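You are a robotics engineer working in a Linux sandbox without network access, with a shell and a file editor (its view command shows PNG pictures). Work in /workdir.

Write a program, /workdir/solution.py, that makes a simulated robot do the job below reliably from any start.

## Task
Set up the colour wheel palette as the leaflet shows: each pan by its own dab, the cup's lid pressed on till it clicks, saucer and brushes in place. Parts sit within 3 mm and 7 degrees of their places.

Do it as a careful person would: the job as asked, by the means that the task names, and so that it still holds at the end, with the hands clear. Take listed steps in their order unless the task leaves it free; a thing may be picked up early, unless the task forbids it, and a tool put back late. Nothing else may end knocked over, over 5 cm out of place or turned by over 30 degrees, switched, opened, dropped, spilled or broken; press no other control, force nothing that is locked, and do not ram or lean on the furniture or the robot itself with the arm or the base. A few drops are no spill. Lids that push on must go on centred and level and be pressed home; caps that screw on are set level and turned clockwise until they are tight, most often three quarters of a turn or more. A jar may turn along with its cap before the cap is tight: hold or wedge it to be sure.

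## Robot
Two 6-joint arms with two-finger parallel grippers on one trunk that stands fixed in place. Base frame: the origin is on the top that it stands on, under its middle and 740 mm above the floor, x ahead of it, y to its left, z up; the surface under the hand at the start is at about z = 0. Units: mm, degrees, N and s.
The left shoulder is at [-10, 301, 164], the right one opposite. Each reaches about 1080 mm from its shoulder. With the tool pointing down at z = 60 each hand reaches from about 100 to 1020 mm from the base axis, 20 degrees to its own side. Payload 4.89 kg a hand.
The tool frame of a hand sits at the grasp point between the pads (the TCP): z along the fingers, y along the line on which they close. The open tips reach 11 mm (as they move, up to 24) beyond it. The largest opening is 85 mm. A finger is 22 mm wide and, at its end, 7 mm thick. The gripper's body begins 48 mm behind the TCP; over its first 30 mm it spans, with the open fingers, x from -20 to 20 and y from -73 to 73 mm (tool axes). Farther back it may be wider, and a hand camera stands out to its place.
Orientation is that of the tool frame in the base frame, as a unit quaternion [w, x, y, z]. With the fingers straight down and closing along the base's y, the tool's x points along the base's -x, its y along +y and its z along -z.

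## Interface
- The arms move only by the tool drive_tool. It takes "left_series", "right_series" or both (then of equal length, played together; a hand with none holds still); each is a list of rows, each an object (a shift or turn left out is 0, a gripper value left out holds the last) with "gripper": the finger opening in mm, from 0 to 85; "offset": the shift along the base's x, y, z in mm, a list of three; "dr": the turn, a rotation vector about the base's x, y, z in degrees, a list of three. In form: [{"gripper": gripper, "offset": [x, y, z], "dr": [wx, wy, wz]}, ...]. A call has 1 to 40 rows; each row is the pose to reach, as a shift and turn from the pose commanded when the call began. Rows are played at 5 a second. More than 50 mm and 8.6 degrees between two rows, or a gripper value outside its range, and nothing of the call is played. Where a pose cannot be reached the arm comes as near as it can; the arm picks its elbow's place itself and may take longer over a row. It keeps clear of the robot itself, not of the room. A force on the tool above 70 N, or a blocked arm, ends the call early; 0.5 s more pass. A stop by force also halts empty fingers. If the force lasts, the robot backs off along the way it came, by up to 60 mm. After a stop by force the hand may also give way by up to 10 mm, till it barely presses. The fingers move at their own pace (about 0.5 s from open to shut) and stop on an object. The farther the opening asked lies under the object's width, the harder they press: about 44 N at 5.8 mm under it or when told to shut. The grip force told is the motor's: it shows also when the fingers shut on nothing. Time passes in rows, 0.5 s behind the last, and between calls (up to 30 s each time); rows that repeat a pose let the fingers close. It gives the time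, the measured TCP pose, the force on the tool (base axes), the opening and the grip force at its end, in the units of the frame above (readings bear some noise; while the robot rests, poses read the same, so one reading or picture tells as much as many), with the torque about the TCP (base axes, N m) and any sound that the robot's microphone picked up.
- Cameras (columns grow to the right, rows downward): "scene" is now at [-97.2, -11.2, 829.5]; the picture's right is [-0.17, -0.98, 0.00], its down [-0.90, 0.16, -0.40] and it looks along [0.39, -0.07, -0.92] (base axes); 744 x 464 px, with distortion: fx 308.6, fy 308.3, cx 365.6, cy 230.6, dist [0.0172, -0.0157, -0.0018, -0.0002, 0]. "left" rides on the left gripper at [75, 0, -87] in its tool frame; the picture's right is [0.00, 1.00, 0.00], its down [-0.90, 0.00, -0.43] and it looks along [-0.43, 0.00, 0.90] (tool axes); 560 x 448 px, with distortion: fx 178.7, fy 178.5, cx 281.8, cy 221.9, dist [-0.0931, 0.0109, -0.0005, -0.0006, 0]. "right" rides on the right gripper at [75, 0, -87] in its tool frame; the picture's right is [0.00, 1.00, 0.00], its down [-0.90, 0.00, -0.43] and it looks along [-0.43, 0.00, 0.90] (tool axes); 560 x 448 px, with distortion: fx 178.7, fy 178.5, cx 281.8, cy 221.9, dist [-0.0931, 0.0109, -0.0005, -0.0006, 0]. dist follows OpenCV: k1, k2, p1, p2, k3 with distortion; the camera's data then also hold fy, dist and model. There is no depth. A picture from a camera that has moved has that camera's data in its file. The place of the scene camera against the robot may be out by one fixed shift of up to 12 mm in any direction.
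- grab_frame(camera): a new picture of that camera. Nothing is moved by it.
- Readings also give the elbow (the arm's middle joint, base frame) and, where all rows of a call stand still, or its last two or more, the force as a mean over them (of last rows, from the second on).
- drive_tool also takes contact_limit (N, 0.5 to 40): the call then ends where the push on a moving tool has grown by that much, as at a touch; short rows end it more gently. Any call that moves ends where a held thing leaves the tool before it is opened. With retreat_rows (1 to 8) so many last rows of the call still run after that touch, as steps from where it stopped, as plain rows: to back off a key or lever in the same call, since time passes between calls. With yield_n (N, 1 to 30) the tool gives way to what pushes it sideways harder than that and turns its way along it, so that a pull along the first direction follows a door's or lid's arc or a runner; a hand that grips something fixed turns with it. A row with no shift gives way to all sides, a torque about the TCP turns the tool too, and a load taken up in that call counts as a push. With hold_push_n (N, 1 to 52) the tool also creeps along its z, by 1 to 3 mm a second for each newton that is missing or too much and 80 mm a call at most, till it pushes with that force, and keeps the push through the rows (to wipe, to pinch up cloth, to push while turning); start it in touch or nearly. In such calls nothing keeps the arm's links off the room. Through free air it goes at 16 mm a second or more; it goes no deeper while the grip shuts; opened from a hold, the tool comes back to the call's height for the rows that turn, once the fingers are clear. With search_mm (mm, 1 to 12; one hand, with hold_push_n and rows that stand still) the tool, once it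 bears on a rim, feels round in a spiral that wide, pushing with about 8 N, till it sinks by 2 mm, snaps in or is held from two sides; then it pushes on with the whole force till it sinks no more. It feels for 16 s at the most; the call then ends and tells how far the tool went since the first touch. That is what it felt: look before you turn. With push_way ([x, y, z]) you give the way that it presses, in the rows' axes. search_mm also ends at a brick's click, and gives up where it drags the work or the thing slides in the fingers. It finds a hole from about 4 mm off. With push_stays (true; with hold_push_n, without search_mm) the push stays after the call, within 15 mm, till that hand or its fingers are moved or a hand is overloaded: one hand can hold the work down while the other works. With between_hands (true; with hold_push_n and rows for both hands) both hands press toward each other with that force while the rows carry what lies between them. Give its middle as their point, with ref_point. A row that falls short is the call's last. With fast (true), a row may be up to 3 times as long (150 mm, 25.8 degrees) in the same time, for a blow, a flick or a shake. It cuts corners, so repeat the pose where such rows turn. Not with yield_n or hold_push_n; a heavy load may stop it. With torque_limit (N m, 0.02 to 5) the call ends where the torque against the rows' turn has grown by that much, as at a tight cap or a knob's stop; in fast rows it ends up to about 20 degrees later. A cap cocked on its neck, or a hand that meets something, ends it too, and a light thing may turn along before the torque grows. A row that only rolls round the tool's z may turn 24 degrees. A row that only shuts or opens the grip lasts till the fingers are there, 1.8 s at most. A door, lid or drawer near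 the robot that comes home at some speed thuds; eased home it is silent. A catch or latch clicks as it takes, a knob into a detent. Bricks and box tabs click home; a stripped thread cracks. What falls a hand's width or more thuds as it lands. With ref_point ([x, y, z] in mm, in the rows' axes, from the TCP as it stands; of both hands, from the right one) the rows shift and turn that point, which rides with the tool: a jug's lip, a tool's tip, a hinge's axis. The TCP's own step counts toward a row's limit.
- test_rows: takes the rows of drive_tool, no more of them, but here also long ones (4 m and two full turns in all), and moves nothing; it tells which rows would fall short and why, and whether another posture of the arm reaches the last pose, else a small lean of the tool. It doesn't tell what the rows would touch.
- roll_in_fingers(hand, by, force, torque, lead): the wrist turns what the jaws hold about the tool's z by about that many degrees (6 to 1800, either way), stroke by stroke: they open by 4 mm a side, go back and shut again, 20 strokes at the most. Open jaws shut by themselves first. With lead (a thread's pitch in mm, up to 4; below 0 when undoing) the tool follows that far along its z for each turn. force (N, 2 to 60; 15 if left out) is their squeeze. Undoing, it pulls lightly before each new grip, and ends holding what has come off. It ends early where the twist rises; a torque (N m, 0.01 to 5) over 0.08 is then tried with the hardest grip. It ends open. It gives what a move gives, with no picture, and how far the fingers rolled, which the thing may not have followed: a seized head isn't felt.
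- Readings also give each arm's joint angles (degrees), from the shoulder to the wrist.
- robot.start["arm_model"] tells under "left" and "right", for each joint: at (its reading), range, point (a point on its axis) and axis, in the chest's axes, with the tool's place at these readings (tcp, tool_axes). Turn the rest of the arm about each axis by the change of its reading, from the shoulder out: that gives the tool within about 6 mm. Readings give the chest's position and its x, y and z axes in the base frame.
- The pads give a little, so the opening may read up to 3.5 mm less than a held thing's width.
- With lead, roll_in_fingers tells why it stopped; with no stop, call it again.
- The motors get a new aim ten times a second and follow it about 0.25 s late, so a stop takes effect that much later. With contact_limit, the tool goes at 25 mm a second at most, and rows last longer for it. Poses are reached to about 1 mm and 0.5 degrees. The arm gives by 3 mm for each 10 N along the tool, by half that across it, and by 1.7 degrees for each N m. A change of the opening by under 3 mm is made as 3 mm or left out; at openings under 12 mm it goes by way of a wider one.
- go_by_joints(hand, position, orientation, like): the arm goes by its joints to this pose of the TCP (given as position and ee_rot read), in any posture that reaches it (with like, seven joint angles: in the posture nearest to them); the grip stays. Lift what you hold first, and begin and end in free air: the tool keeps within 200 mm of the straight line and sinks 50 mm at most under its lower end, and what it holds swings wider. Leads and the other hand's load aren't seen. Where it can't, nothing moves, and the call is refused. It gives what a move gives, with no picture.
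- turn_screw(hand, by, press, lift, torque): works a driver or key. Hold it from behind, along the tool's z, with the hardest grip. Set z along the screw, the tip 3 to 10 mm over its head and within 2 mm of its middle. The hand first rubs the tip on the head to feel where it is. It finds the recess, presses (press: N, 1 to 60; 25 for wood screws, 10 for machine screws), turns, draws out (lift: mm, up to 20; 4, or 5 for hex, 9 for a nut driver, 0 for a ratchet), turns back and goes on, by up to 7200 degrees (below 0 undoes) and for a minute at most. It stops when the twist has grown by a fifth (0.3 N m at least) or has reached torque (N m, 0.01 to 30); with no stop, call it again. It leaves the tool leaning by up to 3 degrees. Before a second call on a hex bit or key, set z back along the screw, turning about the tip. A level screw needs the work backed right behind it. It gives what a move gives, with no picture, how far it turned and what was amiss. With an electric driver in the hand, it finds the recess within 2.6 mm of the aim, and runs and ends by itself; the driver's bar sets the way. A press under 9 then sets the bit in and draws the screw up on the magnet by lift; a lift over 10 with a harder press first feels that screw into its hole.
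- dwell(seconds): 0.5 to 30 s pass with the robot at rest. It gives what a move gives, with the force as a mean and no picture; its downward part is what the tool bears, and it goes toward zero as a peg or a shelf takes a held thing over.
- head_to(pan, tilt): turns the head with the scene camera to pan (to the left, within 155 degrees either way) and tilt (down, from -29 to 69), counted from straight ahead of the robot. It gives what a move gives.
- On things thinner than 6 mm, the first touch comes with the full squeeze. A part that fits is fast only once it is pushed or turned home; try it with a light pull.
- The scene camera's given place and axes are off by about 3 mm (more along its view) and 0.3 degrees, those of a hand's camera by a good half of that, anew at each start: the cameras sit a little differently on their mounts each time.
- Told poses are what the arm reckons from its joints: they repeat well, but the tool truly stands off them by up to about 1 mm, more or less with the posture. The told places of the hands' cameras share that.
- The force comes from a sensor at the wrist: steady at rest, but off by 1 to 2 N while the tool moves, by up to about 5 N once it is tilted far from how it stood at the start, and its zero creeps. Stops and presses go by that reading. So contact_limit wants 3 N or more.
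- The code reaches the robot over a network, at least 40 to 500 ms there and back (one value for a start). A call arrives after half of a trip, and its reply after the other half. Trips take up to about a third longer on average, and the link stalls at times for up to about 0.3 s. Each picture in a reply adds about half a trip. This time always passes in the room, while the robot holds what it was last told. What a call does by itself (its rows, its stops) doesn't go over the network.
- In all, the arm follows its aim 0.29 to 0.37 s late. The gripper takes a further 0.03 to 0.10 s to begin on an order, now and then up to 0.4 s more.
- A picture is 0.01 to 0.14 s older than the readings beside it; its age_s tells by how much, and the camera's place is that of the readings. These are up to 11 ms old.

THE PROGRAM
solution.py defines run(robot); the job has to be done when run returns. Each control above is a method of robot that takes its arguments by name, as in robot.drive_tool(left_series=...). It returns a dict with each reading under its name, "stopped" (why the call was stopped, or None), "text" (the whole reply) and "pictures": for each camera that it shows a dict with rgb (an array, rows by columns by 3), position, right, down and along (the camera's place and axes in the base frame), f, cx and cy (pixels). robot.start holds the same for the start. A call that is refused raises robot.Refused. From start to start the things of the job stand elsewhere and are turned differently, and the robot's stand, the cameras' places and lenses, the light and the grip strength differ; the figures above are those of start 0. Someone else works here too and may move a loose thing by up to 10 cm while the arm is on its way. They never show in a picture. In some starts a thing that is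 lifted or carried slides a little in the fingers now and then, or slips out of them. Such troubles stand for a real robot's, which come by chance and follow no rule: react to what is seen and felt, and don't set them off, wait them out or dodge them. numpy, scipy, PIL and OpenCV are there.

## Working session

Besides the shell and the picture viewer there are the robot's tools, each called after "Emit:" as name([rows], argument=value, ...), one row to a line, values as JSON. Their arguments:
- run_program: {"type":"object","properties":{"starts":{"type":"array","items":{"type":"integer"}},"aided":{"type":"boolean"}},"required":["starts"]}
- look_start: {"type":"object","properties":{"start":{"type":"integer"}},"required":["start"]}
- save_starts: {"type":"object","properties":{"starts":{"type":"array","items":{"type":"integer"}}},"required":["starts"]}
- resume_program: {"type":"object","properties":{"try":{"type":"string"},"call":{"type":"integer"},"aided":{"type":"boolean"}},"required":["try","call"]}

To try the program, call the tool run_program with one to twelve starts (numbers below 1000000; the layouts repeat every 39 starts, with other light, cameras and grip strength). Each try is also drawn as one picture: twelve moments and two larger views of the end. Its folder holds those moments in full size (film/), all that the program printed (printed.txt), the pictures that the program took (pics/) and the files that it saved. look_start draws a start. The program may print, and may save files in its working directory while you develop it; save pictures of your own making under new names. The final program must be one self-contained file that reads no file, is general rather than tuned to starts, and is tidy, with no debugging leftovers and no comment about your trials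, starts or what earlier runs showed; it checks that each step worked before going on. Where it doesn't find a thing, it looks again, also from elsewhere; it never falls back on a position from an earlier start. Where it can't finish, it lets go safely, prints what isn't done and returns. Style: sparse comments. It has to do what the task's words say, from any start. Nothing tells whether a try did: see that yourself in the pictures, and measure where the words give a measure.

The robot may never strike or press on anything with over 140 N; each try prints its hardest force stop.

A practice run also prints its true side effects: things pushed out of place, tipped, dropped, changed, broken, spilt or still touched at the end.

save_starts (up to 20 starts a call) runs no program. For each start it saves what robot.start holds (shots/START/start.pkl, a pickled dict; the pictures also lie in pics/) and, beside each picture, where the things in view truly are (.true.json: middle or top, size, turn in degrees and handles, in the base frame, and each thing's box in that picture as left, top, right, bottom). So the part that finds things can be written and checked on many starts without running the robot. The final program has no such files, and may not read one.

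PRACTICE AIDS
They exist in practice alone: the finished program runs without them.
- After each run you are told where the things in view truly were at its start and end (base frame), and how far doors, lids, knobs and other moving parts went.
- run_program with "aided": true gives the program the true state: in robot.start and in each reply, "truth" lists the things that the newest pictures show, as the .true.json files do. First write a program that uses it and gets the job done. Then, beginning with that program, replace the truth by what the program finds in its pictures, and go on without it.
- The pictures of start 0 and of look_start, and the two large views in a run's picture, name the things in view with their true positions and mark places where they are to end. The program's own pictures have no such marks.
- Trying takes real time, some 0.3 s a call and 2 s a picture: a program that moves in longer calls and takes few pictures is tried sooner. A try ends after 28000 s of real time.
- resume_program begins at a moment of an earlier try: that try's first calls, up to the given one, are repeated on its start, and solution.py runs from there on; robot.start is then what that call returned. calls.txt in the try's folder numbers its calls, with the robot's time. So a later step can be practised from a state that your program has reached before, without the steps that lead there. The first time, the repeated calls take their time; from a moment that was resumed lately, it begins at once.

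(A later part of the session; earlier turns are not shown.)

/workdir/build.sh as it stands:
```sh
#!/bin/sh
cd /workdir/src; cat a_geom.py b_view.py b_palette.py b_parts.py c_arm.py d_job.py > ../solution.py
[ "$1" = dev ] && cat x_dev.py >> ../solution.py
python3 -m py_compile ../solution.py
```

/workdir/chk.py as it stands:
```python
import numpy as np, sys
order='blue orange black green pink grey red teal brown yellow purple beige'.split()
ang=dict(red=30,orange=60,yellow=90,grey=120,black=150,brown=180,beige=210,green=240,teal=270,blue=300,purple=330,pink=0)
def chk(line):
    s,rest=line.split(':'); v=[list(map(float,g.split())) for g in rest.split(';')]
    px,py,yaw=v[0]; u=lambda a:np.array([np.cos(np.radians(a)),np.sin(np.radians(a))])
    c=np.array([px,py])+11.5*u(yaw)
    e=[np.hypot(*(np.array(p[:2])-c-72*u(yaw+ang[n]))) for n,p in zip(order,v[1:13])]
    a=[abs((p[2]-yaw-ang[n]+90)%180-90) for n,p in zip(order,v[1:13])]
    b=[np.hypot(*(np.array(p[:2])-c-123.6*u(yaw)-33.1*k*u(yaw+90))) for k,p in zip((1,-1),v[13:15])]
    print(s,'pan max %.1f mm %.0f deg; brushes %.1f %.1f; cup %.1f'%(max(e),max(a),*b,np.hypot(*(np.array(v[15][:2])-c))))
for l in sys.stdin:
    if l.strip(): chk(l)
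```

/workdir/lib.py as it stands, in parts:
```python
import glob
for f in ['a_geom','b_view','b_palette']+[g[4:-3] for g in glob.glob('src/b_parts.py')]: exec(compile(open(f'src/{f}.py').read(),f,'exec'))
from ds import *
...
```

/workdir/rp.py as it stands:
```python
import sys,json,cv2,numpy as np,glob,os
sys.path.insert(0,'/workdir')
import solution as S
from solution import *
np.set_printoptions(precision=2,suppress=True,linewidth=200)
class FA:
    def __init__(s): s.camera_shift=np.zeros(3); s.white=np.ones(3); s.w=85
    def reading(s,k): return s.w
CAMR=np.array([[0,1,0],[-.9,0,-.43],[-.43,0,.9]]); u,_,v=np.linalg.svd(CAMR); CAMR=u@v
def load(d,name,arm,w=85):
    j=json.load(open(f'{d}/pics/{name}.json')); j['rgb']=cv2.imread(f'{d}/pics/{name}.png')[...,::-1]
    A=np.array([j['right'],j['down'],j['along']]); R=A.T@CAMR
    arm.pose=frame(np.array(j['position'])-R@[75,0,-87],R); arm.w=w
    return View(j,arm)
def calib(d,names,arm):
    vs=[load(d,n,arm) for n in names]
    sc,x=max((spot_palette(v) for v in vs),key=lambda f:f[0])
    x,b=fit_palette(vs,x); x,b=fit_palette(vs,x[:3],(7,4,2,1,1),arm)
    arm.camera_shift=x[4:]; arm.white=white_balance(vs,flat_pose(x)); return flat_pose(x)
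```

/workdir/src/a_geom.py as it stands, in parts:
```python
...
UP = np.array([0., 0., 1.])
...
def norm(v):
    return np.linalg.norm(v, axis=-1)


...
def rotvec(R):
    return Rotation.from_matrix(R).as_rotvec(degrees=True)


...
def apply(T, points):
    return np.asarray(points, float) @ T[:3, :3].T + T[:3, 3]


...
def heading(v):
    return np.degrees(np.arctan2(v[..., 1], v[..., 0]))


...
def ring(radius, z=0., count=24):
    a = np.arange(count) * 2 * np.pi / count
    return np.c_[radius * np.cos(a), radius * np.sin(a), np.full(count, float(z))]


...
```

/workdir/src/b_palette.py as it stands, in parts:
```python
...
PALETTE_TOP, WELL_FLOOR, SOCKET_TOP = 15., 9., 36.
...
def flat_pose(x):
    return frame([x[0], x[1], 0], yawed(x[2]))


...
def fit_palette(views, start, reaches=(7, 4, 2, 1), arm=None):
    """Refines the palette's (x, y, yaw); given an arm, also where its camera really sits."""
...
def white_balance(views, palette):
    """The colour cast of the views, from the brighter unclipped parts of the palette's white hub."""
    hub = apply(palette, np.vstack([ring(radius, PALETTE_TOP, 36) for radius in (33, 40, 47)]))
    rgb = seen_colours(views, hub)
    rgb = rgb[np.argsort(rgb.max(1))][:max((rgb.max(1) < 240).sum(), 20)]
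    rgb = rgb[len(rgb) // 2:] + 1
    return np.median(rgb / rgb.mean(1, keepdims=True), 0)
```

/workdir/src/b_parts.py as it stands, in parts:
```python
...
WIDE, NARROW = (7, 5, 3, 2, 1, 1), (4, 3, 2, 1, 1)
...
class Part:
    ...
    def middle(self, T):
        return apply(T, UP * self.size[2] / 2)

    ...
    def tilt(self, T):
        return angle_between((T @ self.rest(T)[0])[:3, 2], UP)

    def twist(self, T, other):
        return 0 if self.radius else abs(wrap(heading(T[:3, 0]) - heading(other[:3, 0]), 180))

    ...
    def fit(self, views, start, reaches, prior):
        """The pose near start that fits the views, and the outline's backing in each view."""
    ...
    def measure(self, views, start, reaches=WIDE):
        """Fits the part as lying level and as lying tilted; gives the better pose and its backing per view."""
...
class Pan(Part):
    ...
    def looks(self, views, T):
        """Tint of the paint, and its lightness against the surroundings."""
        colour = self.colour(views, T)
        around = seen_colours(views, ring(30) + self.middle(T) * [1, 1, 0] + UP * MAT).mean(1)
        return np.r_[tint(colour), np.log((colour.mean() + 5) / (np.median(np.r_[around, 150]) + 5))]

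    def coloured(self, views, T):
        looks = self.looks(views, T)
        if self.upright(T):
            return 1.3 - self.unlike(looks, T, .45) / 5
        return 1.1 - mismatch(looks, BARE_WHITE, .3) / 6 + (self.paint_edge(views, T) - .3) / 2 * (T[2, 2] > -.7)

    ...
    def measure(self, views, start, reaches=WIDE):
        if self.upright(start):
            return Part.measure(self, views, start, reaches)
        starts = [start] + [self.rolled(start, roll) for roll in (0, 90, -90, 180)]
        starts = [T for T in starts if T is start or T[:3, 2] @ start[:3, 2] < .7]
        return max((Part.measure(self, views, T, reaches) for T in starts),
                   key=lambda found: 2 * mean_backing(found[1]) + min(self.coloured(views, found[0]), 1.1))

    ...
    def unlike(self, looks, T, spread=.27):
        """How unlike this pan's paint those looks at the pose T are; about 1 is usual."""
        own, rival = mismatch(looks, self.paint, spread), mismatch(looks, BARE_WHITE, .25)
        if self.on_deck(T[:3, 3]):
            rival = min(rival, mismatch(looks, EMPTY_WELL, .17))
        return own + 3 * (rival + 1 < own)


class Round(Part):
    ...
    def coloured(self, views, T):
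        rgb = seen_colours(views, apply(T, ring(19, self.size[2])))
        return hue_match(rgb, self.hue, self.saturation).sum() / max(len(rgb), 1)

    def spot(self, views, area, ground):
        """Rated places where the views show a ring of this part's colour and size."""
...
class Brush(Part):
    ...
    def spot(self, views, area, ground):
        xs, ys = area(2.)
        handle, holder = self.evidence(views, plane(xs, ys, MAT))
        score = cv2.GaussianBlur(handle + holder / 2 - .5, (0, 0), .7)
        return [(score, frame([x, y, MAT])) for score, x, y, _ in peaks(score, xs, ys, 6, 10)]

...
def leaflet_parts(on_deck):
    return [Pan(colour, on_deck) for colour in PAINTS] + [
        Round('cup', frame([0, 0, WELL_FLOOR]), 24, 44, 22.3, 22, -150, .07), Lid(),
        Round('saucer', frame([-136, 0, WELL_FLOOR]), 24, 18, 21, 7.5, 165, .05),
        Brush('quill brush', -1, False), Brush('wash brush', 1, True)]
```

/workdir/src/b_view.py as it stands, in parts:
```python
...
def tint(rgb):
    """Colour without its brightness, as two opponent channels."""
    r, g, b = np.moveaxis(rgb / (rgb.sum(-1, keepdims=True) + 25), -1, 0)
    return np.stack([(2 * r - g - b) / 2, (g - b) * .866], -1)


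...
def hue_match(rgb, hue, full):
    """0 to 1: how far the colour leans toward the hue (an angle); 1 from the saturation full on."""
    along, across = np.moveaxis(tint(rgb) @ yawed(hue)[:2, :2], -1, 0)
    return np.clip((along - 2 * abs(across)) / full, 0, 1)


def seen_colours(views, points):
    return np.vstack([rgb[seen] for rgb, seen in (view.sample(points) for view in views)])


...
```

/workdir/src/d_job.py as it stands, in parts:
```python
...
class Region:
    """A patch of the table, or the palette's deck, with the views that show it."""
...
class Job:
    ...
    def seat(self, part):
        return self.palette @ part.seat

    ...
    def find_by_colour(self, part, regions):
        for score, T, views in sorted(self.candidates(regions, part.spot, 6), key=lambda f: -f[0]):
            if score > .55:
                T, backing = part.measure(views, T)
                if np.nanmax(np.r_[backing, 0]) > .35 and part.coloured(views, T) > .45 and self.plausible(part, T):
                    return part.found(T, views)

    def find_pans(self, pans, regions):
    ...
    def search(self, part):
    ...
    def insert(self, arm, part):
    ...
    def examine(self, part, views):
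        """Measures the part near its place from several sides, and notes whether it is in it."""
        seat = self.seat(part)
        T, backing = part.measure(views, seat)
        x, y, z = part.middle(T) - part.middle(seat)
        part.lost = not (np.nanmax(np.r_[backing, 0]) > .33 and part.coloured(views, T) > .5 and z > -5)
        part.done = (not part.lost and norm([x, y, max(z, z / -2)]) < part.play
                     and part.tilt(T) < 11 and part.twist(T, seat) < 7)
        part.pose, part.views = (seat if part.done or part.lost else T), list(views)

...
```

```bash
cd /workdir && cat > t_s2.py <<'E'
from rp import *
import pickle,warnings
warnings.simplefilter('ignore')
from multiprocessing import Pool
def one(d):
    try:
        fs=sorted([os.path.basename(f)[:-4] for f in glob.glob(d+'/pics/*.png')],key=lambda f:int(f.split('_')[0]))[3:]
        out={}
        for side,sg in (('left',1),('right',-1)):
            n=[f for f in fs[:12] if side in f][:5]
            P=[json.load(open(f'{d}/pics/{f}.json'))['position'] for f in n]
            if len(n)<5 or not all(p[2]<240 for p in P[1:4]) or P[4][2]<280: return d,None
            a=FA(); pal=calib(d,n[1:4],a); out[side]=(a.camera_shift,a.white,pal,n)
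        return d,out
    except Exception as e: return d,None
if __name__=='__main__':
    ds=[d for d in sorted(glob.glob('runs/0*_start*')) if int(d[5:8])>=18]
    seen={};
    for d in ds: seen[d.split('start')[1]]=d
    with Pool(8) as p: r=dict(p.map(one,list(seen.values())))
    r={k:v for k,v in r.items() if v}
    print(len(seen),len(r)); pickle.dump(r,open('tmp/cal.pkl','wb'))
E
nproc; OMP_NUM_THREADS=1 timeout 560 python3 t_s2.py
```

```text
2
97 83
```

```bash
cd /workdir && sed -n '285,345p' runs/038_start3909/calls.txt | awk '{printf "%s:%s:%s ",$1,$2,$4}'; python3 - <<'E'
import cv2,numpy as np
d='runs/038_start3909/pics/'
fs=['305_right','309_right','319_right','327_right','330_right','333_right','336_right','337_right','340_right']
ims=[cv2.resize(cv2.imread(d+f+'.png')[60:330,130:430],None,fx=1.45,fy=1.45,interpolation=cv2.INTER_CUBIC) for f in fs]
for im,f in zip(ims,fs): cv2.putText(im,f,(5,25),0,.7,(0,0,255),2)
cv2.imwrite('tmp/m.png',np.vstack([np.hstack(ims[i:i+3]) for i in (0,3,6)]))
E
```

```text
285:405.4:drive_tool 286:407.1:drive_tool 287:424.5:drive_tool 288:426.2:drive_tool 289:428.1:drive_tool 290:428.2:grab_frame 291:428.4:test_rows 292:429.9:drive_tool 293:430.0:grab_frame 294:430.3:test_rows 295:431.9:drive_tool 296:432.0:grab_frame 297:432.3:test_rows 298:433.8:drive_tool 299:433.9:grab_frame 300:434.1:grab_frame 301:434.3:test_rows 302:435.8:drive_tool 303:435.9:grab_frame 304:436.2:test_rows 305:440.8:drive_tool 306:441.0:test_rows 307:446.3:drive_tool 308:446.4:grab_frame 309:448.2:drive_tool 310:448.3:test_rows 311:451.0:drive_tool 312:451.1:test_rows 313:451.2:grab_frame 314:452.3:drive_tool 315:453.2:drive_tool 316:454.8:drive_tool 317:456.8:drive_tool 318:458.1:drive_tool 319:458.2:test_rows 320:462.1:drive_tool 321:462.2:test_rows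 322:462.4:grab_frame 323:463.6:drive_tool 324:465.4:drive_tool 325:466.8:drive_tool 326:475.6:drive_tool 327:476.9:drive_tool 328:479.0:drive_tool 329:479.2:grab_frame 330:479.4:test_rows 331:482.1:drive_tool 332:482.2:grab_frame 333:482.5:test_rows 334:485.8:drive_tool 335:486.0:test_rows 336:491.1:drive_tool 337:492.6:drive_tool 338:492.8:grab_frame 339:494.5:drive_tool 340:494.6:test_rows 341:497.4:drive_tool 342:497.5:test_rows 343:497.6:grab_frame 344:497.9:test_rows 345:499.3:drive_tool 
```

View /workdir/tmp/m.png

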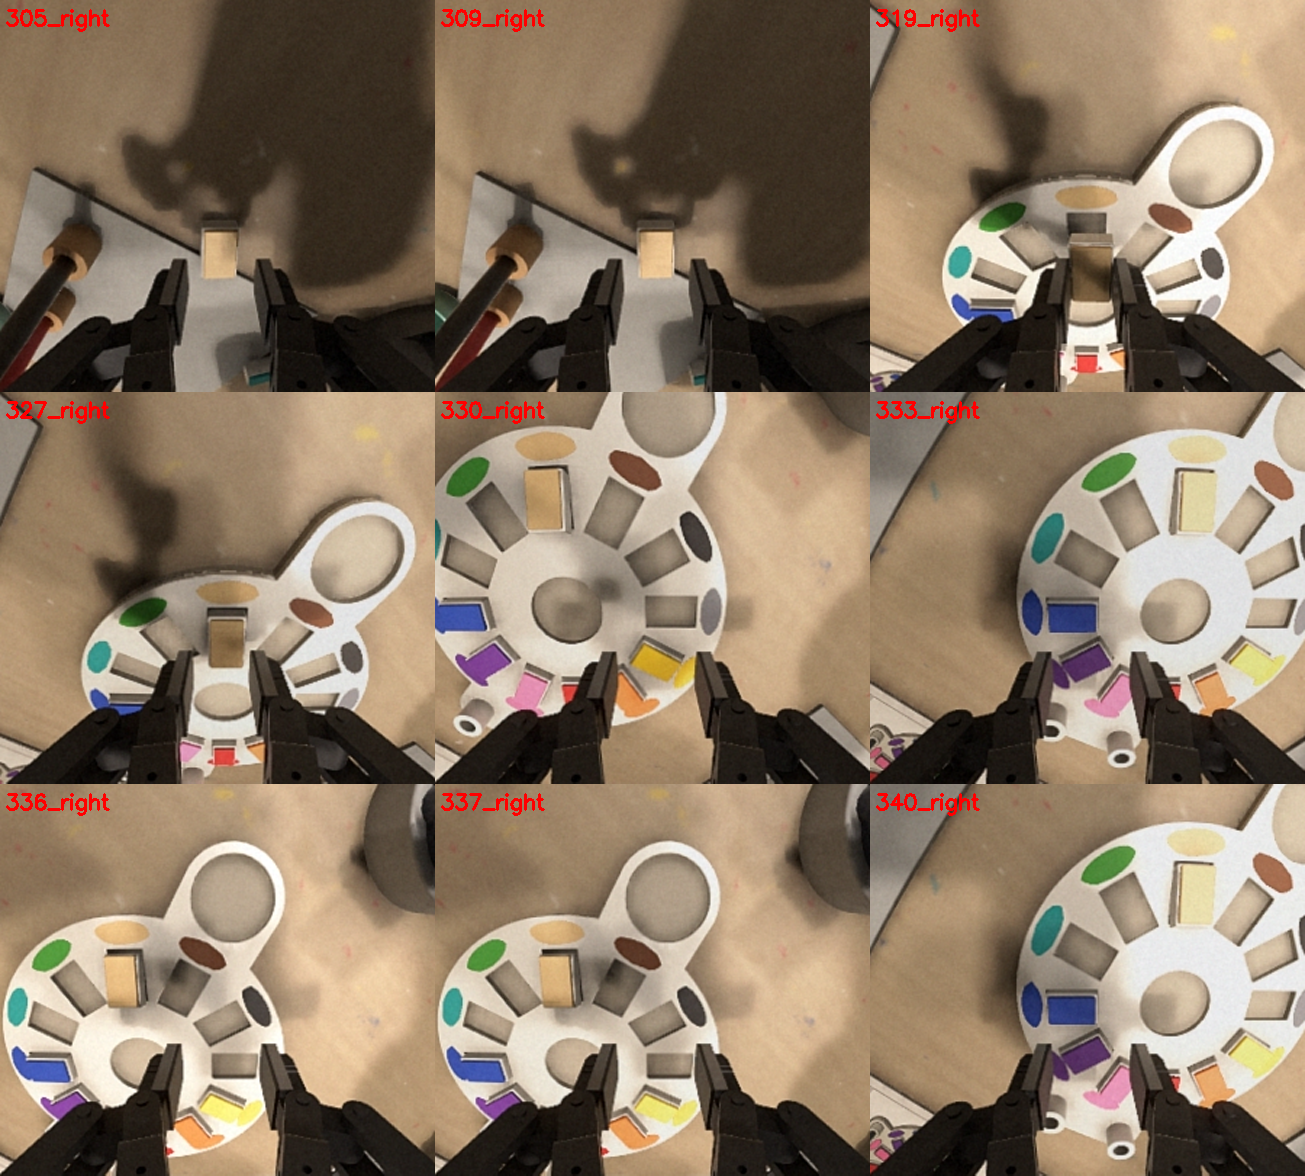

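```bash
cd /workdir && cat > t_s3.py <<'E'
from rp import *
import pickle,warnings
warnings.simplefilter('ignore')
cal=pickle.load(open('tmp/cal.pkl','rb'))
def wide(rgb): return hue_match(rgb,150,.03)
rows=[]
for d,o in cal.items():
    for name,side,sg in (('saucer','right',-1),('cup','left',1),('lid','left',1)):
        sh,wh,pal,n=o[side]; a=FA(); a.camera_shift,a.white=sh,wh
        vs=[load(d,f,a) for f in (n[0],n[4])]
        s=[p for p in leaflet_parts(lambda p:False) if p.name==name][0]
        R=Region(vs,(390,pal[1,3]+sg*270),(70,150),False)
        sc,T=s.spot(vs,R.area,R.ground)[0]
        T2,b=s.measure(vs,T)
        t=tint(seen_colours(vs,apply(T2,ring(19,s.size[2]))))
        m=np.median(t,0)
        # mat / table colour
        rows.append((name,d[5:],sc,s.coloured(vs,T2),np.nanmax(b),heading(m)%360,norm(m),wh,T2[:3,3]))
pickle.dump(rows,open('tmp/rows.pkl','wb'))
for name in ('saucer','cup','lid'):
    r=[x for x in rows if x[0]==name]
    A=np.array([x[2:7] for x in r])
    print(name,'score col back hue sat\n',np.percentile(A,[0,5,50,95,100],axis=0))
    for x in sorted(r,key=lambda x:x[2])[:7]: print('   ',x[1],np.array(x[2:7]),x[7],x[8])
E
timeout 560 python3 t_s3.py
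```

```text
saucer score col back hue sat
 [[  0.58   0.7    0.43 154.05   0.07]
 [  0.75   0.78   0.52 160.68   0.08]
 [  0.89   0.9    0.72 168.87   0.09]
 [  0.98   1.     0.86 174.74   0.11]
 [  0.99   1.     0.88 175.57   0.12]]
    027_start125 [  0.58   0.7    0.62 175.28   0.08] [1.05 1.01 0.94] [ 343.9  -332.71    7.55]
    021_start96 [  0.64   0.78   0.74 154.05   0.08] [1.   1.01 0.99] [ 386.83 -229.69    5.33]
    024_start8 [  0.67   0.74   0.73 171.53   0.08] [1.02 1.   0.98] [ 344.63 -333.39    7.73]
    026_start117 [  0.71   0.73   0.68 175.49   0.09] [1.04 1.   0.96] [ 375.89 -267.38    5.56]
    022_start5 [  0.75   0.8    0.7  175.57   0.08] [1.04 1.01 0.95] [ 348.9  -252.25    5.43]
    024_start24 [  0.78   0.78   0.57 170.26   0.08] [1.04 1.01 0.95] [ 361.78 -237.67    6.83]
    038_start3900 [  0.79   0.78   0.79 168.93   0.09] [1.06 1.01 0.93] [ 375.19 -267.05    4.77]
cup score col back hue sat
 [[  0.81   0.92   0.52 199.99   0.14]
 [  0.86   0.95   0.57 202.7    0.15]
 [  0.95   1.     0.77 205.25   0.18]
 [  0.98   1.     0.88 206.96   0.2 ]
 [  0.99   1.     0.89 209.27   0.21]]
    037_start175 [  0.81   1.     0.77 205.63   0.18] [1.03 1.01 0.97] [360.52 160.2    5.1 ]
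    025_start38 [  0.83   0.96   0.64 203.54   0.18] [1.05 1.01 0.94] [339.31 192.1    5.1 ]
    036_start155 [  0.84   0.99   0.56 206.42   0.17] [1.04 1.01 0.94] [337.05 193.06   3.64]
    021_start101 [  0.85   0.97   0.68 205.78   0.17] [1.09 1.01 0.91] [348.97 214.82   3.8 ]
    019_start57 [  0.86   0.94   0.87 203.1    0.14] [0.99 1.01 1.  ] [378.12 251.84   5.39]
    038_start3914 [  0.86   0.92   0.7  206.63   0.17] [1.04 1.01 0.95] [348.85 234.39   3.25]
    021_start42 [  0.86   0.95   0.82 209.27   0.17] [1.05 1.   0.95] [364.26 256.08   3.48]
lid score col back hue sat
 [[ 0.11  0.16  0.22 32.9   0.07]
 [ 0.53  0.57  0.27 43.46  0.14]
 [ 0.91  0.99  0.86 47.64  0.24]
 [ 0.98  1.    0.89 56.94  0.33]
 [ 0.99  1.    0.91 65.82  0.36]]
    025_start33 [ 0.11  0.18  0.26 32.9   0.07] [1.07 1.01 0.92] [405.23 252.97  -1.4 ]
    031_start150 [ 0.13  0.16  0.22 35.01  0.07] [1.06 1.02 0.92] [412.2  250.72   3.79]
    038_start3907 [ 0.5   0.49  0.23 38.21  0.14] [1.03 1.01 0.97] [359.48 383.86   2.27]
    026_start124 [ 0.52  0.5   0.22 38.81  0.13] [1.06 1.   0.95] [356.79 384.38   1.68]
    023_start7 [ 0.53  0.56  0.23 43.39  0.16] [1.04 1.01 0.96] [355.53 386.22   2.49]
    026_start121 [ 0.6   0.66  0.81 63.7   0.14] [1.03 1.   0.96] [362.38 301.18   7.29]
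    027_start125 [ 0.69  0.83  0.87 63.65  0.18] [1.05 1.01 0.94] [366.09 326.35   3.97]
```

```bash
cd /workdir && cat > t_s4.py <<'E'
from rp import *
import warnings
warnings.simplefilter('ignore')
d='runs/038_start3909'; a=FA()
pal=calib(d,['034_right','038_right','041_right'],a)
p=[p for p in leaflet_parts(lambda p:True) if p.name=='beige pan'][0]
x=np.r_[pal[:2,3],heading(pal[:3,0])]
for names,ws in ((['327','330'],(27,40)),(['327','330','333'],(27,40,40)),(['337','340'],(40,40))):
    vs=[load(d,n+'_right',a,w) for n,w in zip(names,ws)]
    x,b=fit_palette(vs,x[:3]); seat=flat_pose(x)@p.seat
    T,b=p.measure(vs,seat); print(names,(p.middle(T)-p.middle(seat))@seat[:3,:3],p.tilt(T),b)
    for fr in (.01,.7):
        T,b=p.fit(vs,seat,WIDE,lambda T: np.r_[(p.middle(T)[2] - p.middle(seat)[2]) / 8, T[:2, :3] @ UP / fr])
        print('     ',fr,(p.middle(T)-p.middle(seat))@seat[:3,:3],rotvec(seat[:3,:3].T@T[:3,:3]),np.mean(np.concatenate(b)))
E
python3 t_s4.py; ls runs/*/log.txt | cut -c6-8 | uniq -c; grep -h "EXAM ok" runs/03*/log.txt | grep pan | head -5
```

```text
['327', '330'] [-1.69  0.61  2.72] 9.926461511213018 [0.81 0.73]
      0.01 [0.16 0.45 2.3 ] [ 0.04  0.1  -3.47] 0.607661609346853
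      0.7 [-1.69  0.61  2.72] [ 1.86  9.75 -0.76] 0.768533495994769
['327', '330', '333'] [-1.79  0.44  2.51] 10.336526097121924 [0.82 0.73 0.72]
      0.01 [0.12 0.33 2.35] [ 0.02  0.23 -1.01] 0.5331672383964038
      0.7 [-1.79  0.44  2.51] [ 0.53 10.32 -0.04] 0.7517045440110687
['337', '340'] [-0.83  0.28  2.31] 10.531000507821716 [0.67 0.53]
      0.01 [0.21 0.57 2.15] [ 0.01  0.1  -1.93] 0.4850611371979206
      0.7 [-0.83  0.28  2.31] [-1.44 10.43  0.41] 0.597183849309796
      2 012
      3 013
      6 015
      4 016
      4 017
      8 019
      8 021
      8 022
      1 023
      9 024
      9 025
      5 036
```

```bash
cd /workdir && grep -h "EXAM ok\|NOT SEATED" runs/02*/log.txt runs/019*/log.txt | grep pan | head -3; python3 - <<'E'
import re,glob,numpy as np
rows=[]
for f in glob.glob('runs/02*/log.txt')+glob.glob('runs/019*/log.txt'):
    for l in open(f):
        if ('EXAM ok' in l or 'NOT SEATED' in l) and ' pan ' in l:
            v=re.findall(r'\[([^\]]*)\]',l); t=int(re.search(r' t(\d+)',l).group(1))
            tt=re.search(r'truetilt ([\d.]+)',l)
            rows.append([*map(float,v[0].split()),t,float(tt.group(1)) if tt else -1,'ok' in l])
A=np.array(rows);print(len(A))
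g=A[(A[:,4]<2)]
np.set_printoptions(precision=1,suppress=True)
print(len(g),np.percentile(g[:,2],[0,1,5,50,95,99,100]),np.bincount(g[:,3].astype(int)))
print(g[(g[:,3]>4)|(g[:,2]>1.5)])
print('tilted',A[A[:,4]>=2])
E
python3 - <<'E'
import sys;sys.path.insert(0,'/workdir')
from rp import *
d='runs/038_start3909'; a=FA()
vs=[load(d,n,a) for n in ['034_right','038_right','041_right']]
pal=calib(d,['034_right','038_right','041_right'],FA())
hub = apply(pal, np.vstack([ring(radius, PALETTE_TOP, 36) for radius in (33, 40, 47)]))
for v in vs:
    rgb=seen_colours([v],hub); rgb=rgb[np.argsort(rgb.max(1))]; print(rgb[::12].round().astype(int).tolist())
E
```

```text
 262.3   EXAM ok blue pan [-0.6  0.1  0.7] [248.6 -68.8  17.7] t0 err [ 0.6 -1.8  0.7] y-1 truetilt 0 [82. 85.] 1.28
 505.1   !!NOT SEATED teal pan [ 0.4 -1.3  3.3] [236.1 -34.6  20.3] t16 err [0.1 0.4 0.3] y0 truetilt 21 [69. 83.] 1.26
 441.8   !!NOT SEATED beige pan [ 0.7  0.  -7.3] [293.2  23.4   9.7] t0 err [  2.2  -2.6 -10.3] y-0 truetilt 12 [46. 72.] 0.89
354
347 [-2.9 -1.6 -0.9  0.   0.9  2.   6.7] [252   0   1   9  13  26  16   8  13   2   4   0   0   2   1]
[[-0.3 -0.  -0.1  7.   0.   1. ]
 [ 0.5  0.3 -0.2  5.   0.   1. ]
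 [-0.3 -1.1  0.7  6.   0.   1. ]
 [-0.4  0.4 -0.   5.   0.   1. ]
 [ 0.  -0.5  1.5  5.   0.   1. ]
 [-1.3 -0.1  0.2  5.   0.   1. ]
 [-0.2 -0.2  0.1  6.   0.   1. ]
 [-0.7 -0.5  1.9  8.   0.   1. ]
 [-0.9  0.1  0.6  6.   0.   1. ]
 [-0.5 -0.1 -0.   6.   0.   1. ]
 [-0.3 -0.  -0.6 10.   0.   1. ]
 [-0.3  0.2  0.2  5.   0.   1. ]
 [ 0.1  0.7 -0.1  5.   0.   1. ]
 [-0.8  0.2  2.2  0.   0.   1. ]
 [-0.9 -0.2  0.6  6.   0.   1. ]
 [ 0.2 -1.   1.   6.   0.   1. ]
 [-1.  -0.3 -1.2  8.   0.   1. ]
 [-0.9 -1.   0.   8.   0.   1. ]
 [-0.2  0.9  0.2 14.   0.   0. ]
 [-0.3  0.9  0.2 13.   0.   0. ]
 [-0.1 -1.2 -0.1  8.   0.   1. ]
 [-0.7  0.8  0.4  6.   0.   1. ]
 [ 0.3  0.6  0.1  5.   0.   1. ]
 [ 0.3  0.  -1.1  5.   0.   1. ]
 [ 0.1  0.   0.6  9.   0.   1. ]
 [ 0.3 -0.2 -0.2  5.   0.   1. ]
 [-0.9 -0.5 -0.8  6.   0.   1. ]
 [-0.   0.6  0.1  8.   0.   1. ]
 [-0.6  0.9  0.8  5.   0.   1. ]
 [-0.3  1.   0.6  7.   0.   1. ]
 [ 0.6  0.4 -1.   8.   0.   1. ]
 [ 1.1 -0.4 -2.9  6.   0.   0. ]
 [ 1.  -0.8  3.3 13.   0.   0. ]
 [ 0.1  0.6 -1.   5.   0.   1. ]
 [-0.1 -0.6  0.2  6.   0.   1. ]
 [ 0.4  0.2  0.2  6.   0.   1. ]
 [-1.2 -0.   0.3  5.   0.   1. ]
 [ 0.2 -0.2 -0.3  5.   0.   1. ]
 [ 0.6  0.3 -0.4  7.   0.   1. ]
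 [-0.5  0.2 -0.1  7.   0.   1. ]
 [-0.2 -0.9 -0.5 10.   0.   1. ]
 [-0.7 -0.1  6.7  3.   0.   0. ]
 [ 1.2  0.2  0.2  6.   0.   1. ]
 [ 0.1  0.3 -0.7  5.   0.   1. ]
 [ 0.9  0.  -1.7  5.   0.   1. ]
 [-0.4 -0.5 -0.7  6.   0.   1. ]
 [-0.8  0.5 -0.1  8.   0.   1. ]
 [ 0.4  0.7 -0.1  8.   0.   1. ]
 [-0.6  0.  -0.1  8.   0.   1. ]
 [-0.3  0.  -0.4  5.   0.   1. ]
 [-0.4 -0.3 -0.9  9.   0.   1. ]
 [-0.3  0.4 -0.8  7.   0.   1. ]
 [-0.9 -0.4  0.4  6.   0.   1. ]
 [ 0.3  0.3 -0.5  8.   0.   1. ]
 [ 0.2  0.5  0.3  5.   0.   1. ]
 [-0.3  1.5  1.8  0.   0.   1. ]
 [-0.3  0.1 -0.3  8.   0.   1. ]
 [-0.   1.6  1.2 10.   0.   1. ]
 [ 0.3  0.3  0.1  5.   0.   1. ]
 [ 0.2  0.8  0.6  8.   0.   1. ]
 [ 1.  -0.8  1.6  5.   0.   1. ]
 [ 0.5 -0.  -1.5  5.   0.   1. ]
 [-0.1 -0.2 -0.1  5.   0.   1. ]
 [-0.7 -0.9  0.2  5.   0.   1. ]
 [ 0.1 -0.5  0.2  5.   0.   1. ]
 [-0.2  0.4 -0.8  7.   0.   1. ]
 [ 0.3  1.   0.2  7.   0.   1. ]
 [ 0.4 -0.5  0.6  8.   0.   1. ]
 [ 0.6 -0.1  2.  10.   0.   0. ]
 [-0.2 -0.2 -0.2  5.   0.   1. ]
 [-0.4  0.5 -0.2  7.   0.   1. ]
 [-0.5  0.6  0.7  5.   0.   1. ]
 [ 0.6 -0.1 -1.2  5.   0.   1. ]
 [-0.2 -0.8  0.4  6.   0.   1. ]
 [-1.1 -0.4 -0.6  6.   0.   1. ]]
tilted [[ 0.4 -1.3  3.3 16.  21.   0. ]
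 [ 1.3  0.9  3.2  9.  12.   0. ]
 [ 1.4  0.9  3.2  9.  12.   0. ]
 [ 1.4  1.5  3.  13.  12.   0. ]
 [ 1.3  1.7  3.2 14.  12.   0. ]
 [ 0.7  0.  -7.3  0.  12.   0. ]
 [-1.   3.   1.8 14.  12.   0. ]]
[[205, 189, 172], [235, 235, 228], [236, 236, 236], [236, 237, 236], [238, 237, 235], [236, 237, 238], [239, 239, 237], [237, 237, 240], [238, 239, 241]]
[[163, 150, 137], [202, 186, 168], [209, 193, 174], [212, 196, 178], [221, 206, 188], [241, 242, 243], [244, 244, 245], [243, 244, 246], [244, 247, 247]]
[[113, 103, 89], [205, 187, 169], [220, 204, 185], [232, 215, 195], [243, 232, 218], [250, 240, 225], [250, 251, 247], [252, 251, 243], [253, 246, 235]]
```

```bash
cd /workdir && cat > t_s2.py <<'E'
from rp import *
import pickle,warnings
warnings.simplefilter('ignore')
from multiprocessing import Pool
def one(d):
    try:
        fs=sorted([os.path.basename(f)[:-4] for f in glob.glob(d+'/pics/*.png')],key=lambda f:int(f.split('_')[0]))[3:]
        out={}
        for side,sg in (('left',1),('right',-1)):
            n=[f for f in fs[:20] if side in f]
            Z=[json.load(open(f'{d}/pics/{f}.json'))['position'][2] for f in n]
            k=next(i for i,z in enumerate(Z) if z<240); m=k
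            while Z[m]<240: m+=1
            if k==0 or m-k<2 or m-k>3: return d,None
            a=FA(); pal=calib(d,n[k:m],a)
            hub = apply(pal, np.vstack([ring(radius, PALETTE_TOP, 36) for radius in (33, 40, 47)]))
            w=a.white; a.white=np.ones(3)
            rgb=seen_colours([load(d,f,a) for f in n[k:m]],hub)
            out[side]=(a.camera_shift,w,pal,[n[0],n[m]],rgb,k)
        return d,out
    except Exception as e: return d,None
if __name__=='__main__':
    ds=[d for d in sorted(glob.glob('runs/0*_start*')) if int(d[5:8])>=18]
    seen={};
    for d in ds: seen[d.split('start')[1]]=d
    with Pool(2) as p: r=dict(p.map(one,list(seen.values())))
    r={k:v for k,v in r.items() if v}
    print(len(seen),len(r),[(k[5:],v['left'][5],v['right'][5]) for k,v in r.items() if v['left'][5]+v['right'][5]>2]); pickle.dump(r,open('tmp/cal.pkl','wb'))
E
OMP_NUM_THREADS=1 timeout 400 python3 t_s2.py
cat > t_s5.py <<'E'
from rp import *
import pickle,warnings
warnings.simplefilter('ignore')
cal=pickle.load(open('tmp/cal.pkl','rb'))
def wb(rgb,cut,lo=.5):
    rgb = rgb[np.argsort(rgb.max(1))][:max((rgb.max(1) < cut).sum(), 20)]
    rgb = rgb[int(len(rgb)*lo):] + 1
    return np.median(rgb / rgb.mean(1, keepdims=True), 0)
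raw={}
for d,o in cal.items():
    sh,wh,pal,n,hub,k=o['right']; a=FA(); a.camera_shift,a.white=sh,wb(hub,220)
    vs=[load(d,f,a) for f in n]
    s=[p for p in leaflet_parts(lambda p:False) if p.name=='saucer'][0]
    R=Region(vs,(390,pal[1,3]-270),(70,150),False)
    sc,T=s.spot(vs,R.area,R.ground)[0]
    T2,b=s.measure(vs,T); a.white=np.ones(3)
    raw[d]=(seen_colours(vs,apply(T2,ring(19,s.size[2]))),hub)
for cut in (240,230,222,215,205,190):
  for lo in (.5,.25):
    H=np.array([heading(np.median(tint(c/wb(h,cut,lo)),0))%360 for c,h in raw.values()])
    print(cut,lo,np.percentile(H,[0,2,10,50,90,98,100]),H.std())
print(sorted((h.max(1)<222).sum() for c,h in raw.values())[:10])
E
timeout 170 python3 t_s5.py
```

```text
97 93 [('018_start13', 1, 2), ('019_start40', 1, 2), ('022_start2', 1, 2), ('024_start14', 1, 3), ('026_start126', 1, 2), ('027_start135', 2, 1), ('037_start178', 1, 2), ('037_start183', 2, 1), ('037_start190', 2, 1), ('038_start3909', 1, 2)]
240 0.5 [143.93 158.96 164.65 168.69 173.21 175.31 175.57] 4.4677873
240 0.25 [148.2  162.27 166.38 169.39 173.42 175.03 175.53] 3.6685326
230 0.5 [161.85 165.7  166.71 170.13 173.64 175.49 176.62] 2.7740636
230 0.25 [165.57 166.05 167.33 170.7  173.93 175.48 176.43] 2.5286577
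222 0.5 [165.93 166.32 167.57 170.77 173.79 175.19 175.88] 2.4274876
222 0.25 [165.78 166.36 167.97 171.2  174.12 175.43 175.61] 2.4047718
215 0.5 [165.83 166.33 167.58 171.05 174.25 175.57 175.91] 2.49957
215 0.25 [165.55 166.49 167.91 171.34 174.52 175.45 175.58] 2.5194561
205 0.5 [165.29 166.56 168.18 171.57 174.75 175.6  176.17] 2.5289292
205 0.25 [164.49 166.19 167.97 171.75 174.88 176.04 176.33] 2.674408
190 0.5 [164.42 165.25 167.59 172.09 174.94 176.27 179.63] 2.9226792
190 0.25 [164.02 165.73 167.38 171.92 175.14 176.69 179.8 ] 2.9667883
[np.int64(12), np.int64(14), np.int64(18), np.int64(31), np.int64(38), np.int64(42), np.int64(48), np.int64(60), np.int64(63), np.int64(68)]
```

```bash
cd /workdir && python3 - <<'E'
import re,glob,numpy as np
np.set_printoptions(precision=1,suppress=True,linewidth=200)
for key in (' pan ',' cup ',' saucer ',' lid ',' brush '):
  rows=[]
  for f in glob.glob('runs/02*/log.txt')+glob.glob('runs/019*/log.txt')+glob.glob('runs/03*/log.txt'):
    for l in open(f):
        if ('EXAM ok' in l) and key in l:
            v=re.findall(r'\[([^\]]*)\]',l); t=int(re.search(r' t(\d+)',l).group(1))
            rows.append([*map(float,v[0].split()),t])
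  A=np.array(rows); m=A[:,2]+A[:,3]/5
  print(key,len(A),'z',np.percentile(A[:,2],[0,50,100]),'tilt',np.percentile(A[:,3],[50,90,100]),'lift top',np.sort(m)[-8:])
E
```

```text
 pan  341 z [-2.   0.   2.2] tilt [ 0.  6. 10.] lift top [2.2 2.2 2.2 2.4 2.5 2.6 3.2 3.5]
 cup  32 z [-1.  -0.2  1.4] tilt [0. 4. 7.] lift top [0.3 0.3 0.5 0.6 0.8 1.4 1.7 2. ]
 saucer  33 z [-0.9 -0.1  1.9] tilt [0.  3.8 7. ] lift top [1.  1.1 1.1 1.3 1.4 1.6 1.9 1.9]
 lid  35 z [-0.4  0.5  2.6] tilt [0. 0. 6.] lift top [1.5 1.8 1.9 1.9 1.9 2.2 2.6 2.7]
 brush  59 z [-0.2 -0.1  0.2] tilt [0. 0. 0.] lift top [0.  0.  0.1 0.1 0.1 0.2 0.2 0.2]
```

```bash
cd /workdir && python3 - <<'E'
import re
def sub(f,a,b):
    s=open(f).read(); assert s.count(a)==1,(f,a); open(f,'w').write(s.replace(a,b))
sub('src/b_palette.py',"(rgb.max(1) < 240)","(rgb.max(1) < 222)")
sub('src/b_parts.py',"24, 18, 21, 7.5, 165, .05)","24, 18, 21, 7.5, 168, .05)")
sub('src/d_job.py',"""        part.done = (not part.lost and norm([x, y, max(z, z / -2)]) < part.play
                     and part.tilt(T) < 11 and part.twist(T, seat) < 7)
""","""        on_rim = part.tilt(T) > 11 or z + part.tilt(T) / 5 > part.play + .3
        part.done = (not part.lost and not on_rim and norm([x, y, max(z, z / -2)]) < part.play
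                     and part.twist(T, seat) < 7)
""")
E
./build.sh && diff solution.py tmp/solution_v3.py
cat > t_s6.py <<'E'
from rp import *
import pickle,warnings
from multiprocessing import Pool
warnings.simplefilter('ignore')
cal=pickle.load(open('tmp/cal.pkl','rb'))
def wb(rgb,cut,lo=.5):
    rgb = rgb[np.argsort(rgb.max(1))][:max((rgb.max(1) < cut).sum(), 20)]
    rgb = rgb[int(len(rgb)*lo):] + 1
    return np.median(rgb / rgb.mean(1, keepdims=True), 0)
def survey(d,cut,hue):
    j=Job.__new__(Job); j.parts=leaflet_parts(j.on_deck); j.palette=cal[d]['right'][2]; j.middle_y=j.palette[1,3]
    j.parts[14].hue=hue; regions=[]
    for side,sg in (('left',1),('right',-1)):
        sh,wh,pal,n,hub,k=cal[d][side]; a=FA(); a.camera_shift,a.white=sh,wb(hub,cut)
        regions.append(Region([load(d,f,a) for f in n],(315,j.middle_y+sg*260),(255,300),False))
    for p in j.parts:
        if not isinstance(p,Pan): j.find_by_colour(p,regions)
    j.find_pans(j.parts[:12],regions)
    return {p.name:(None if p.lost else (p.middle(p.pose),p.unlike(p.looks(p.views,p.pose),p.pose) if isinstance(p,Pan) else p.coloured(p.views,p.pose))) for p in j.parts}
def one(d):
    a,b=survey(d,240,165),survey(d,222,168)
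    for n in a:
        if a[n] is None or b[n] is None or norm(a[n][0]-b[n][0])>4: print(d,n,a[n],b[n],flush=True)
    return a,b
if __name__=='__main__':
    with Pool(2) as p: r=p.map(one,list(cal),1)
    for n in r[0][0]:
        print(n,*[np.percentile([x[k][n][1] for x in r if x[k][n]],[0,50,100]) for k in (0,1)])
E
OMP_NUM_THREADS=1 OPENBLAS_NUM_THREADS=1 python3 t_s6.py
```

```text
385c385
<     rgb = rgb[np.argsort(rgb.max(1))][:max((rgb.max(1) < 222).sum(), 20)]
---
>     rgb = rgb[np.argsort(rgb.max(1))][:max((rgb.max(1) < 240).sum(), 20)]
864c864
<         Round('saucer', frame([-136, 0, WELL_FLOOR]), 24, 18, 21, 7.5, 168, .05),
---
>         Round('saucer', frame([-136, 0, WELL_FLOOR]), 24, 18, 21, 7.5, 165, .05),
1562,1564c1562,1563
<         on_rim = part.tilt(T) > 11 or z + part.tilt(T) / 5 > part.play + .3
<         part.done = (not part.lost and not on_rim and norm([x, y, max(z, z / -2)]) < part.play
<                      and part.twist(T, seat) < 7)
---
>         part.done = (not part.lost and norm([x, y, max(z, z / -2)]) < part.play
>                      and part.tilt(T) < 11 and part.twist(T, seat) < 7)
runs/023_start7 teal pan None None
runs/024_start19 red pan None None
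runs/026_start124 teal pan None None
runs/036_start155 yellow pan None None
runs/037_start175 red pan None None
Still running in the background as job /tmp/bash_jobs.1000/d5ed7d4d7579 (pid 10616).
```

```bash
tail -n +16 /tmp/bash_jobs.1000/d5ed7d4d7579/stdout; cat /tmp/bash_jobs.1000/d5ed7d4d7579/stderr; cd /workdir; python3 chk.py <<'E'
3900: 226 -8 -1; 273 -72 119; 276 54 59; 176 29 -31; 201 -70 -121; 310 -10 179; 203 54 -61; 301 27 29; 237 -80 -91; 166 -7 -1; 239 64 90; 300 -45 -31; 175 -43 29; 362 23; 362 -43; 237 -8
3901: 302 -22 -90; 240 -70 -150; 364 -70 151; 337 28 60; 239 1 150; 302 -106 90; 363 2 30; 338 -96 -60; 230 -35 -180; 302 37 -90; 373 -33 1; 266 -96 60; 266 28 120; 335 -157; 269 -157; 302 -34
3903: 326 -30 -90; 264 -77 30; 388 -77 150; 362 21 60; 263 -5 -30; 326 -113 -90; 389 -5 30; 362 -104 -60; 255 -41 180; 326 30 -90; 399 -41 0; 290 -103 60; 290 21 120; 359 -165; 294 -165; 326 -41
3904: 309 -87 -89; 247 -136 -149; 372 -133 151; 344 -35 61; 246 -65 -29; 310 -171 91; 370 -61 -149; 347 -161 -59; 237 -101 1; 307 -27 -89; 381 -97 2; 275 -162 61; 272 -37 -59; 345 -221; 279 -223; 309 -98
3906: 300 -11 98; 355 45 -142; 232 28 -22; 271 -66 -112; 365 -27 -22; 288 72 -83; 241 -43 -142; 254 58 128; 369 10 7; 308 -71 -82; 226 -9 -172; 325 68 67; 342 -56 -52; 249 119; 314 128; 298 0
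3907: 297 -18 -89; 236 -66 31; 361 -65 -29; 333 33 -120; 235 6 150; 299 -101 -89; 360 7 32; 334 -91 121; 226 -30 1; 297 43 -89; 370 -29 0; 263 -92 61; 261 32 121; 333 -153; 265 -153; 298 -30
3910: 317 -28 -90; 254 -75 30; 379 -75 151; 352 23 -120; 254 -4 -29; 317 -111 90; 379 -4 30; 353 -102 -60; 245 -39 -180; 316 33 89; 388 -40 -180; 280 -102 -120; 281 23 -60; 350 -162; 284 -164; 316 -39
3912: 311 -112 98; 366 -56 38; 243 -74 -22; 283 -167 69; 376 -127 -22; 299 -29 -82; 253 -145 -142; 266 -44 128; 381 -90 -172; 320 -171 98; 238 -110 -172; 336 -33 68; 354 -157 -52; 260 17; 324 27; 309 -101
3914: 313 -15 -85; 255 -68 -145; 379 -57 -25; 344 39 -115; 248 4 155; 320 -98 95; 372 15 -145; 355 -85 126; 242 -33 5; 307 45 95; 385 -20 -174; 283 -92 65; 272 32 -55; 358 -147; 292 -153; 314 -26
E
```

```text
runs/023_start7 teal pan None None
runs/024_start19 red pan None None
runs/026_start124 teal pan None None
runs/036_start155 yellow pan None None
runs/037_start175 red pan None None
runs/038_start3907 teal pan None None
runs/038_start3909 saucer None (array([ 408.71, -270.74,   13.53]), np.float64(1.0))
red pan [0.12 0.7  3.36] [0.08 0.61 3.36]
orange pan [0.15 0.6  2.88] [0.09 0.64 2.92]
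yellow pan [0.16 1.05 3.05] [0.16 1.2  3.17]
blue pan [0.08 0.51 1.44] [0.08 0.54 1.46]
purple pan [0.11 0.54 1.97] [0.1  0.54 1.11]
pink pan [0.13 0.36 3.05] [0.09 0.4  3.08]
beige pan [0.18 0.64 1.64] [0.18 0.56 1.52]
green pan [0.3  0.76 1.61] [0.3  0.77 1.38]
teal pan [0.08 0.59 1.86] [0.17 0.59 1.85]
grey pan [0.1  0.41 1.92] [0.12 0.46 1.91]
black pan [0.08 0.59 1.67] [0.12 0.63 2.15]
brown pan [0.18 0.63 1.41] [0.27 0.65 1.15]
cup [0.92 1.   1.  ] [0.92 1.   1.  ]
lid [0.66 0.99 1.  ] [0.65 0.99 1.  ]
saucer [0.7 0.9 1. ] [0.73 0.93 1.  ]
quill brush [0.84 0.98 1.08] [0.84 0.97 1.08]
wash brush [0.67 1.   1.1 ] [0.67 0.99 1.1 ]
3900 pan max 1.5 mm 1 deg; brushes 0.4 1.6; cup 0.5
3901 pan max 1.6 mm 1 deg; brushes 0.1 0.1; cup 0.5
3903 pan max 1.1 mm 0 deg; brushes 0.1 1.1; cup 0.5
3904 pan max 1.4 mm 1 deg; brushes 0.7 0.8; cup 0.5
3906 pan max 1.3 mm 1 deg; brushes 1.0 0.6; cup 0.6
3907 pan max 1.2 mm 1 deg; brushes 0.7 1.4; cup 0.9
3910 pan max 1.1 mm 1 deg; brushes 1.1 0.9; cup 1.1
3912 pan max 1.1 mm 1 deg; brushes 0.6 1.1; cup 0.6
3914 pan max 1.0 mm 1 deg; brushes 0.4 0.6; cup 0.5
```

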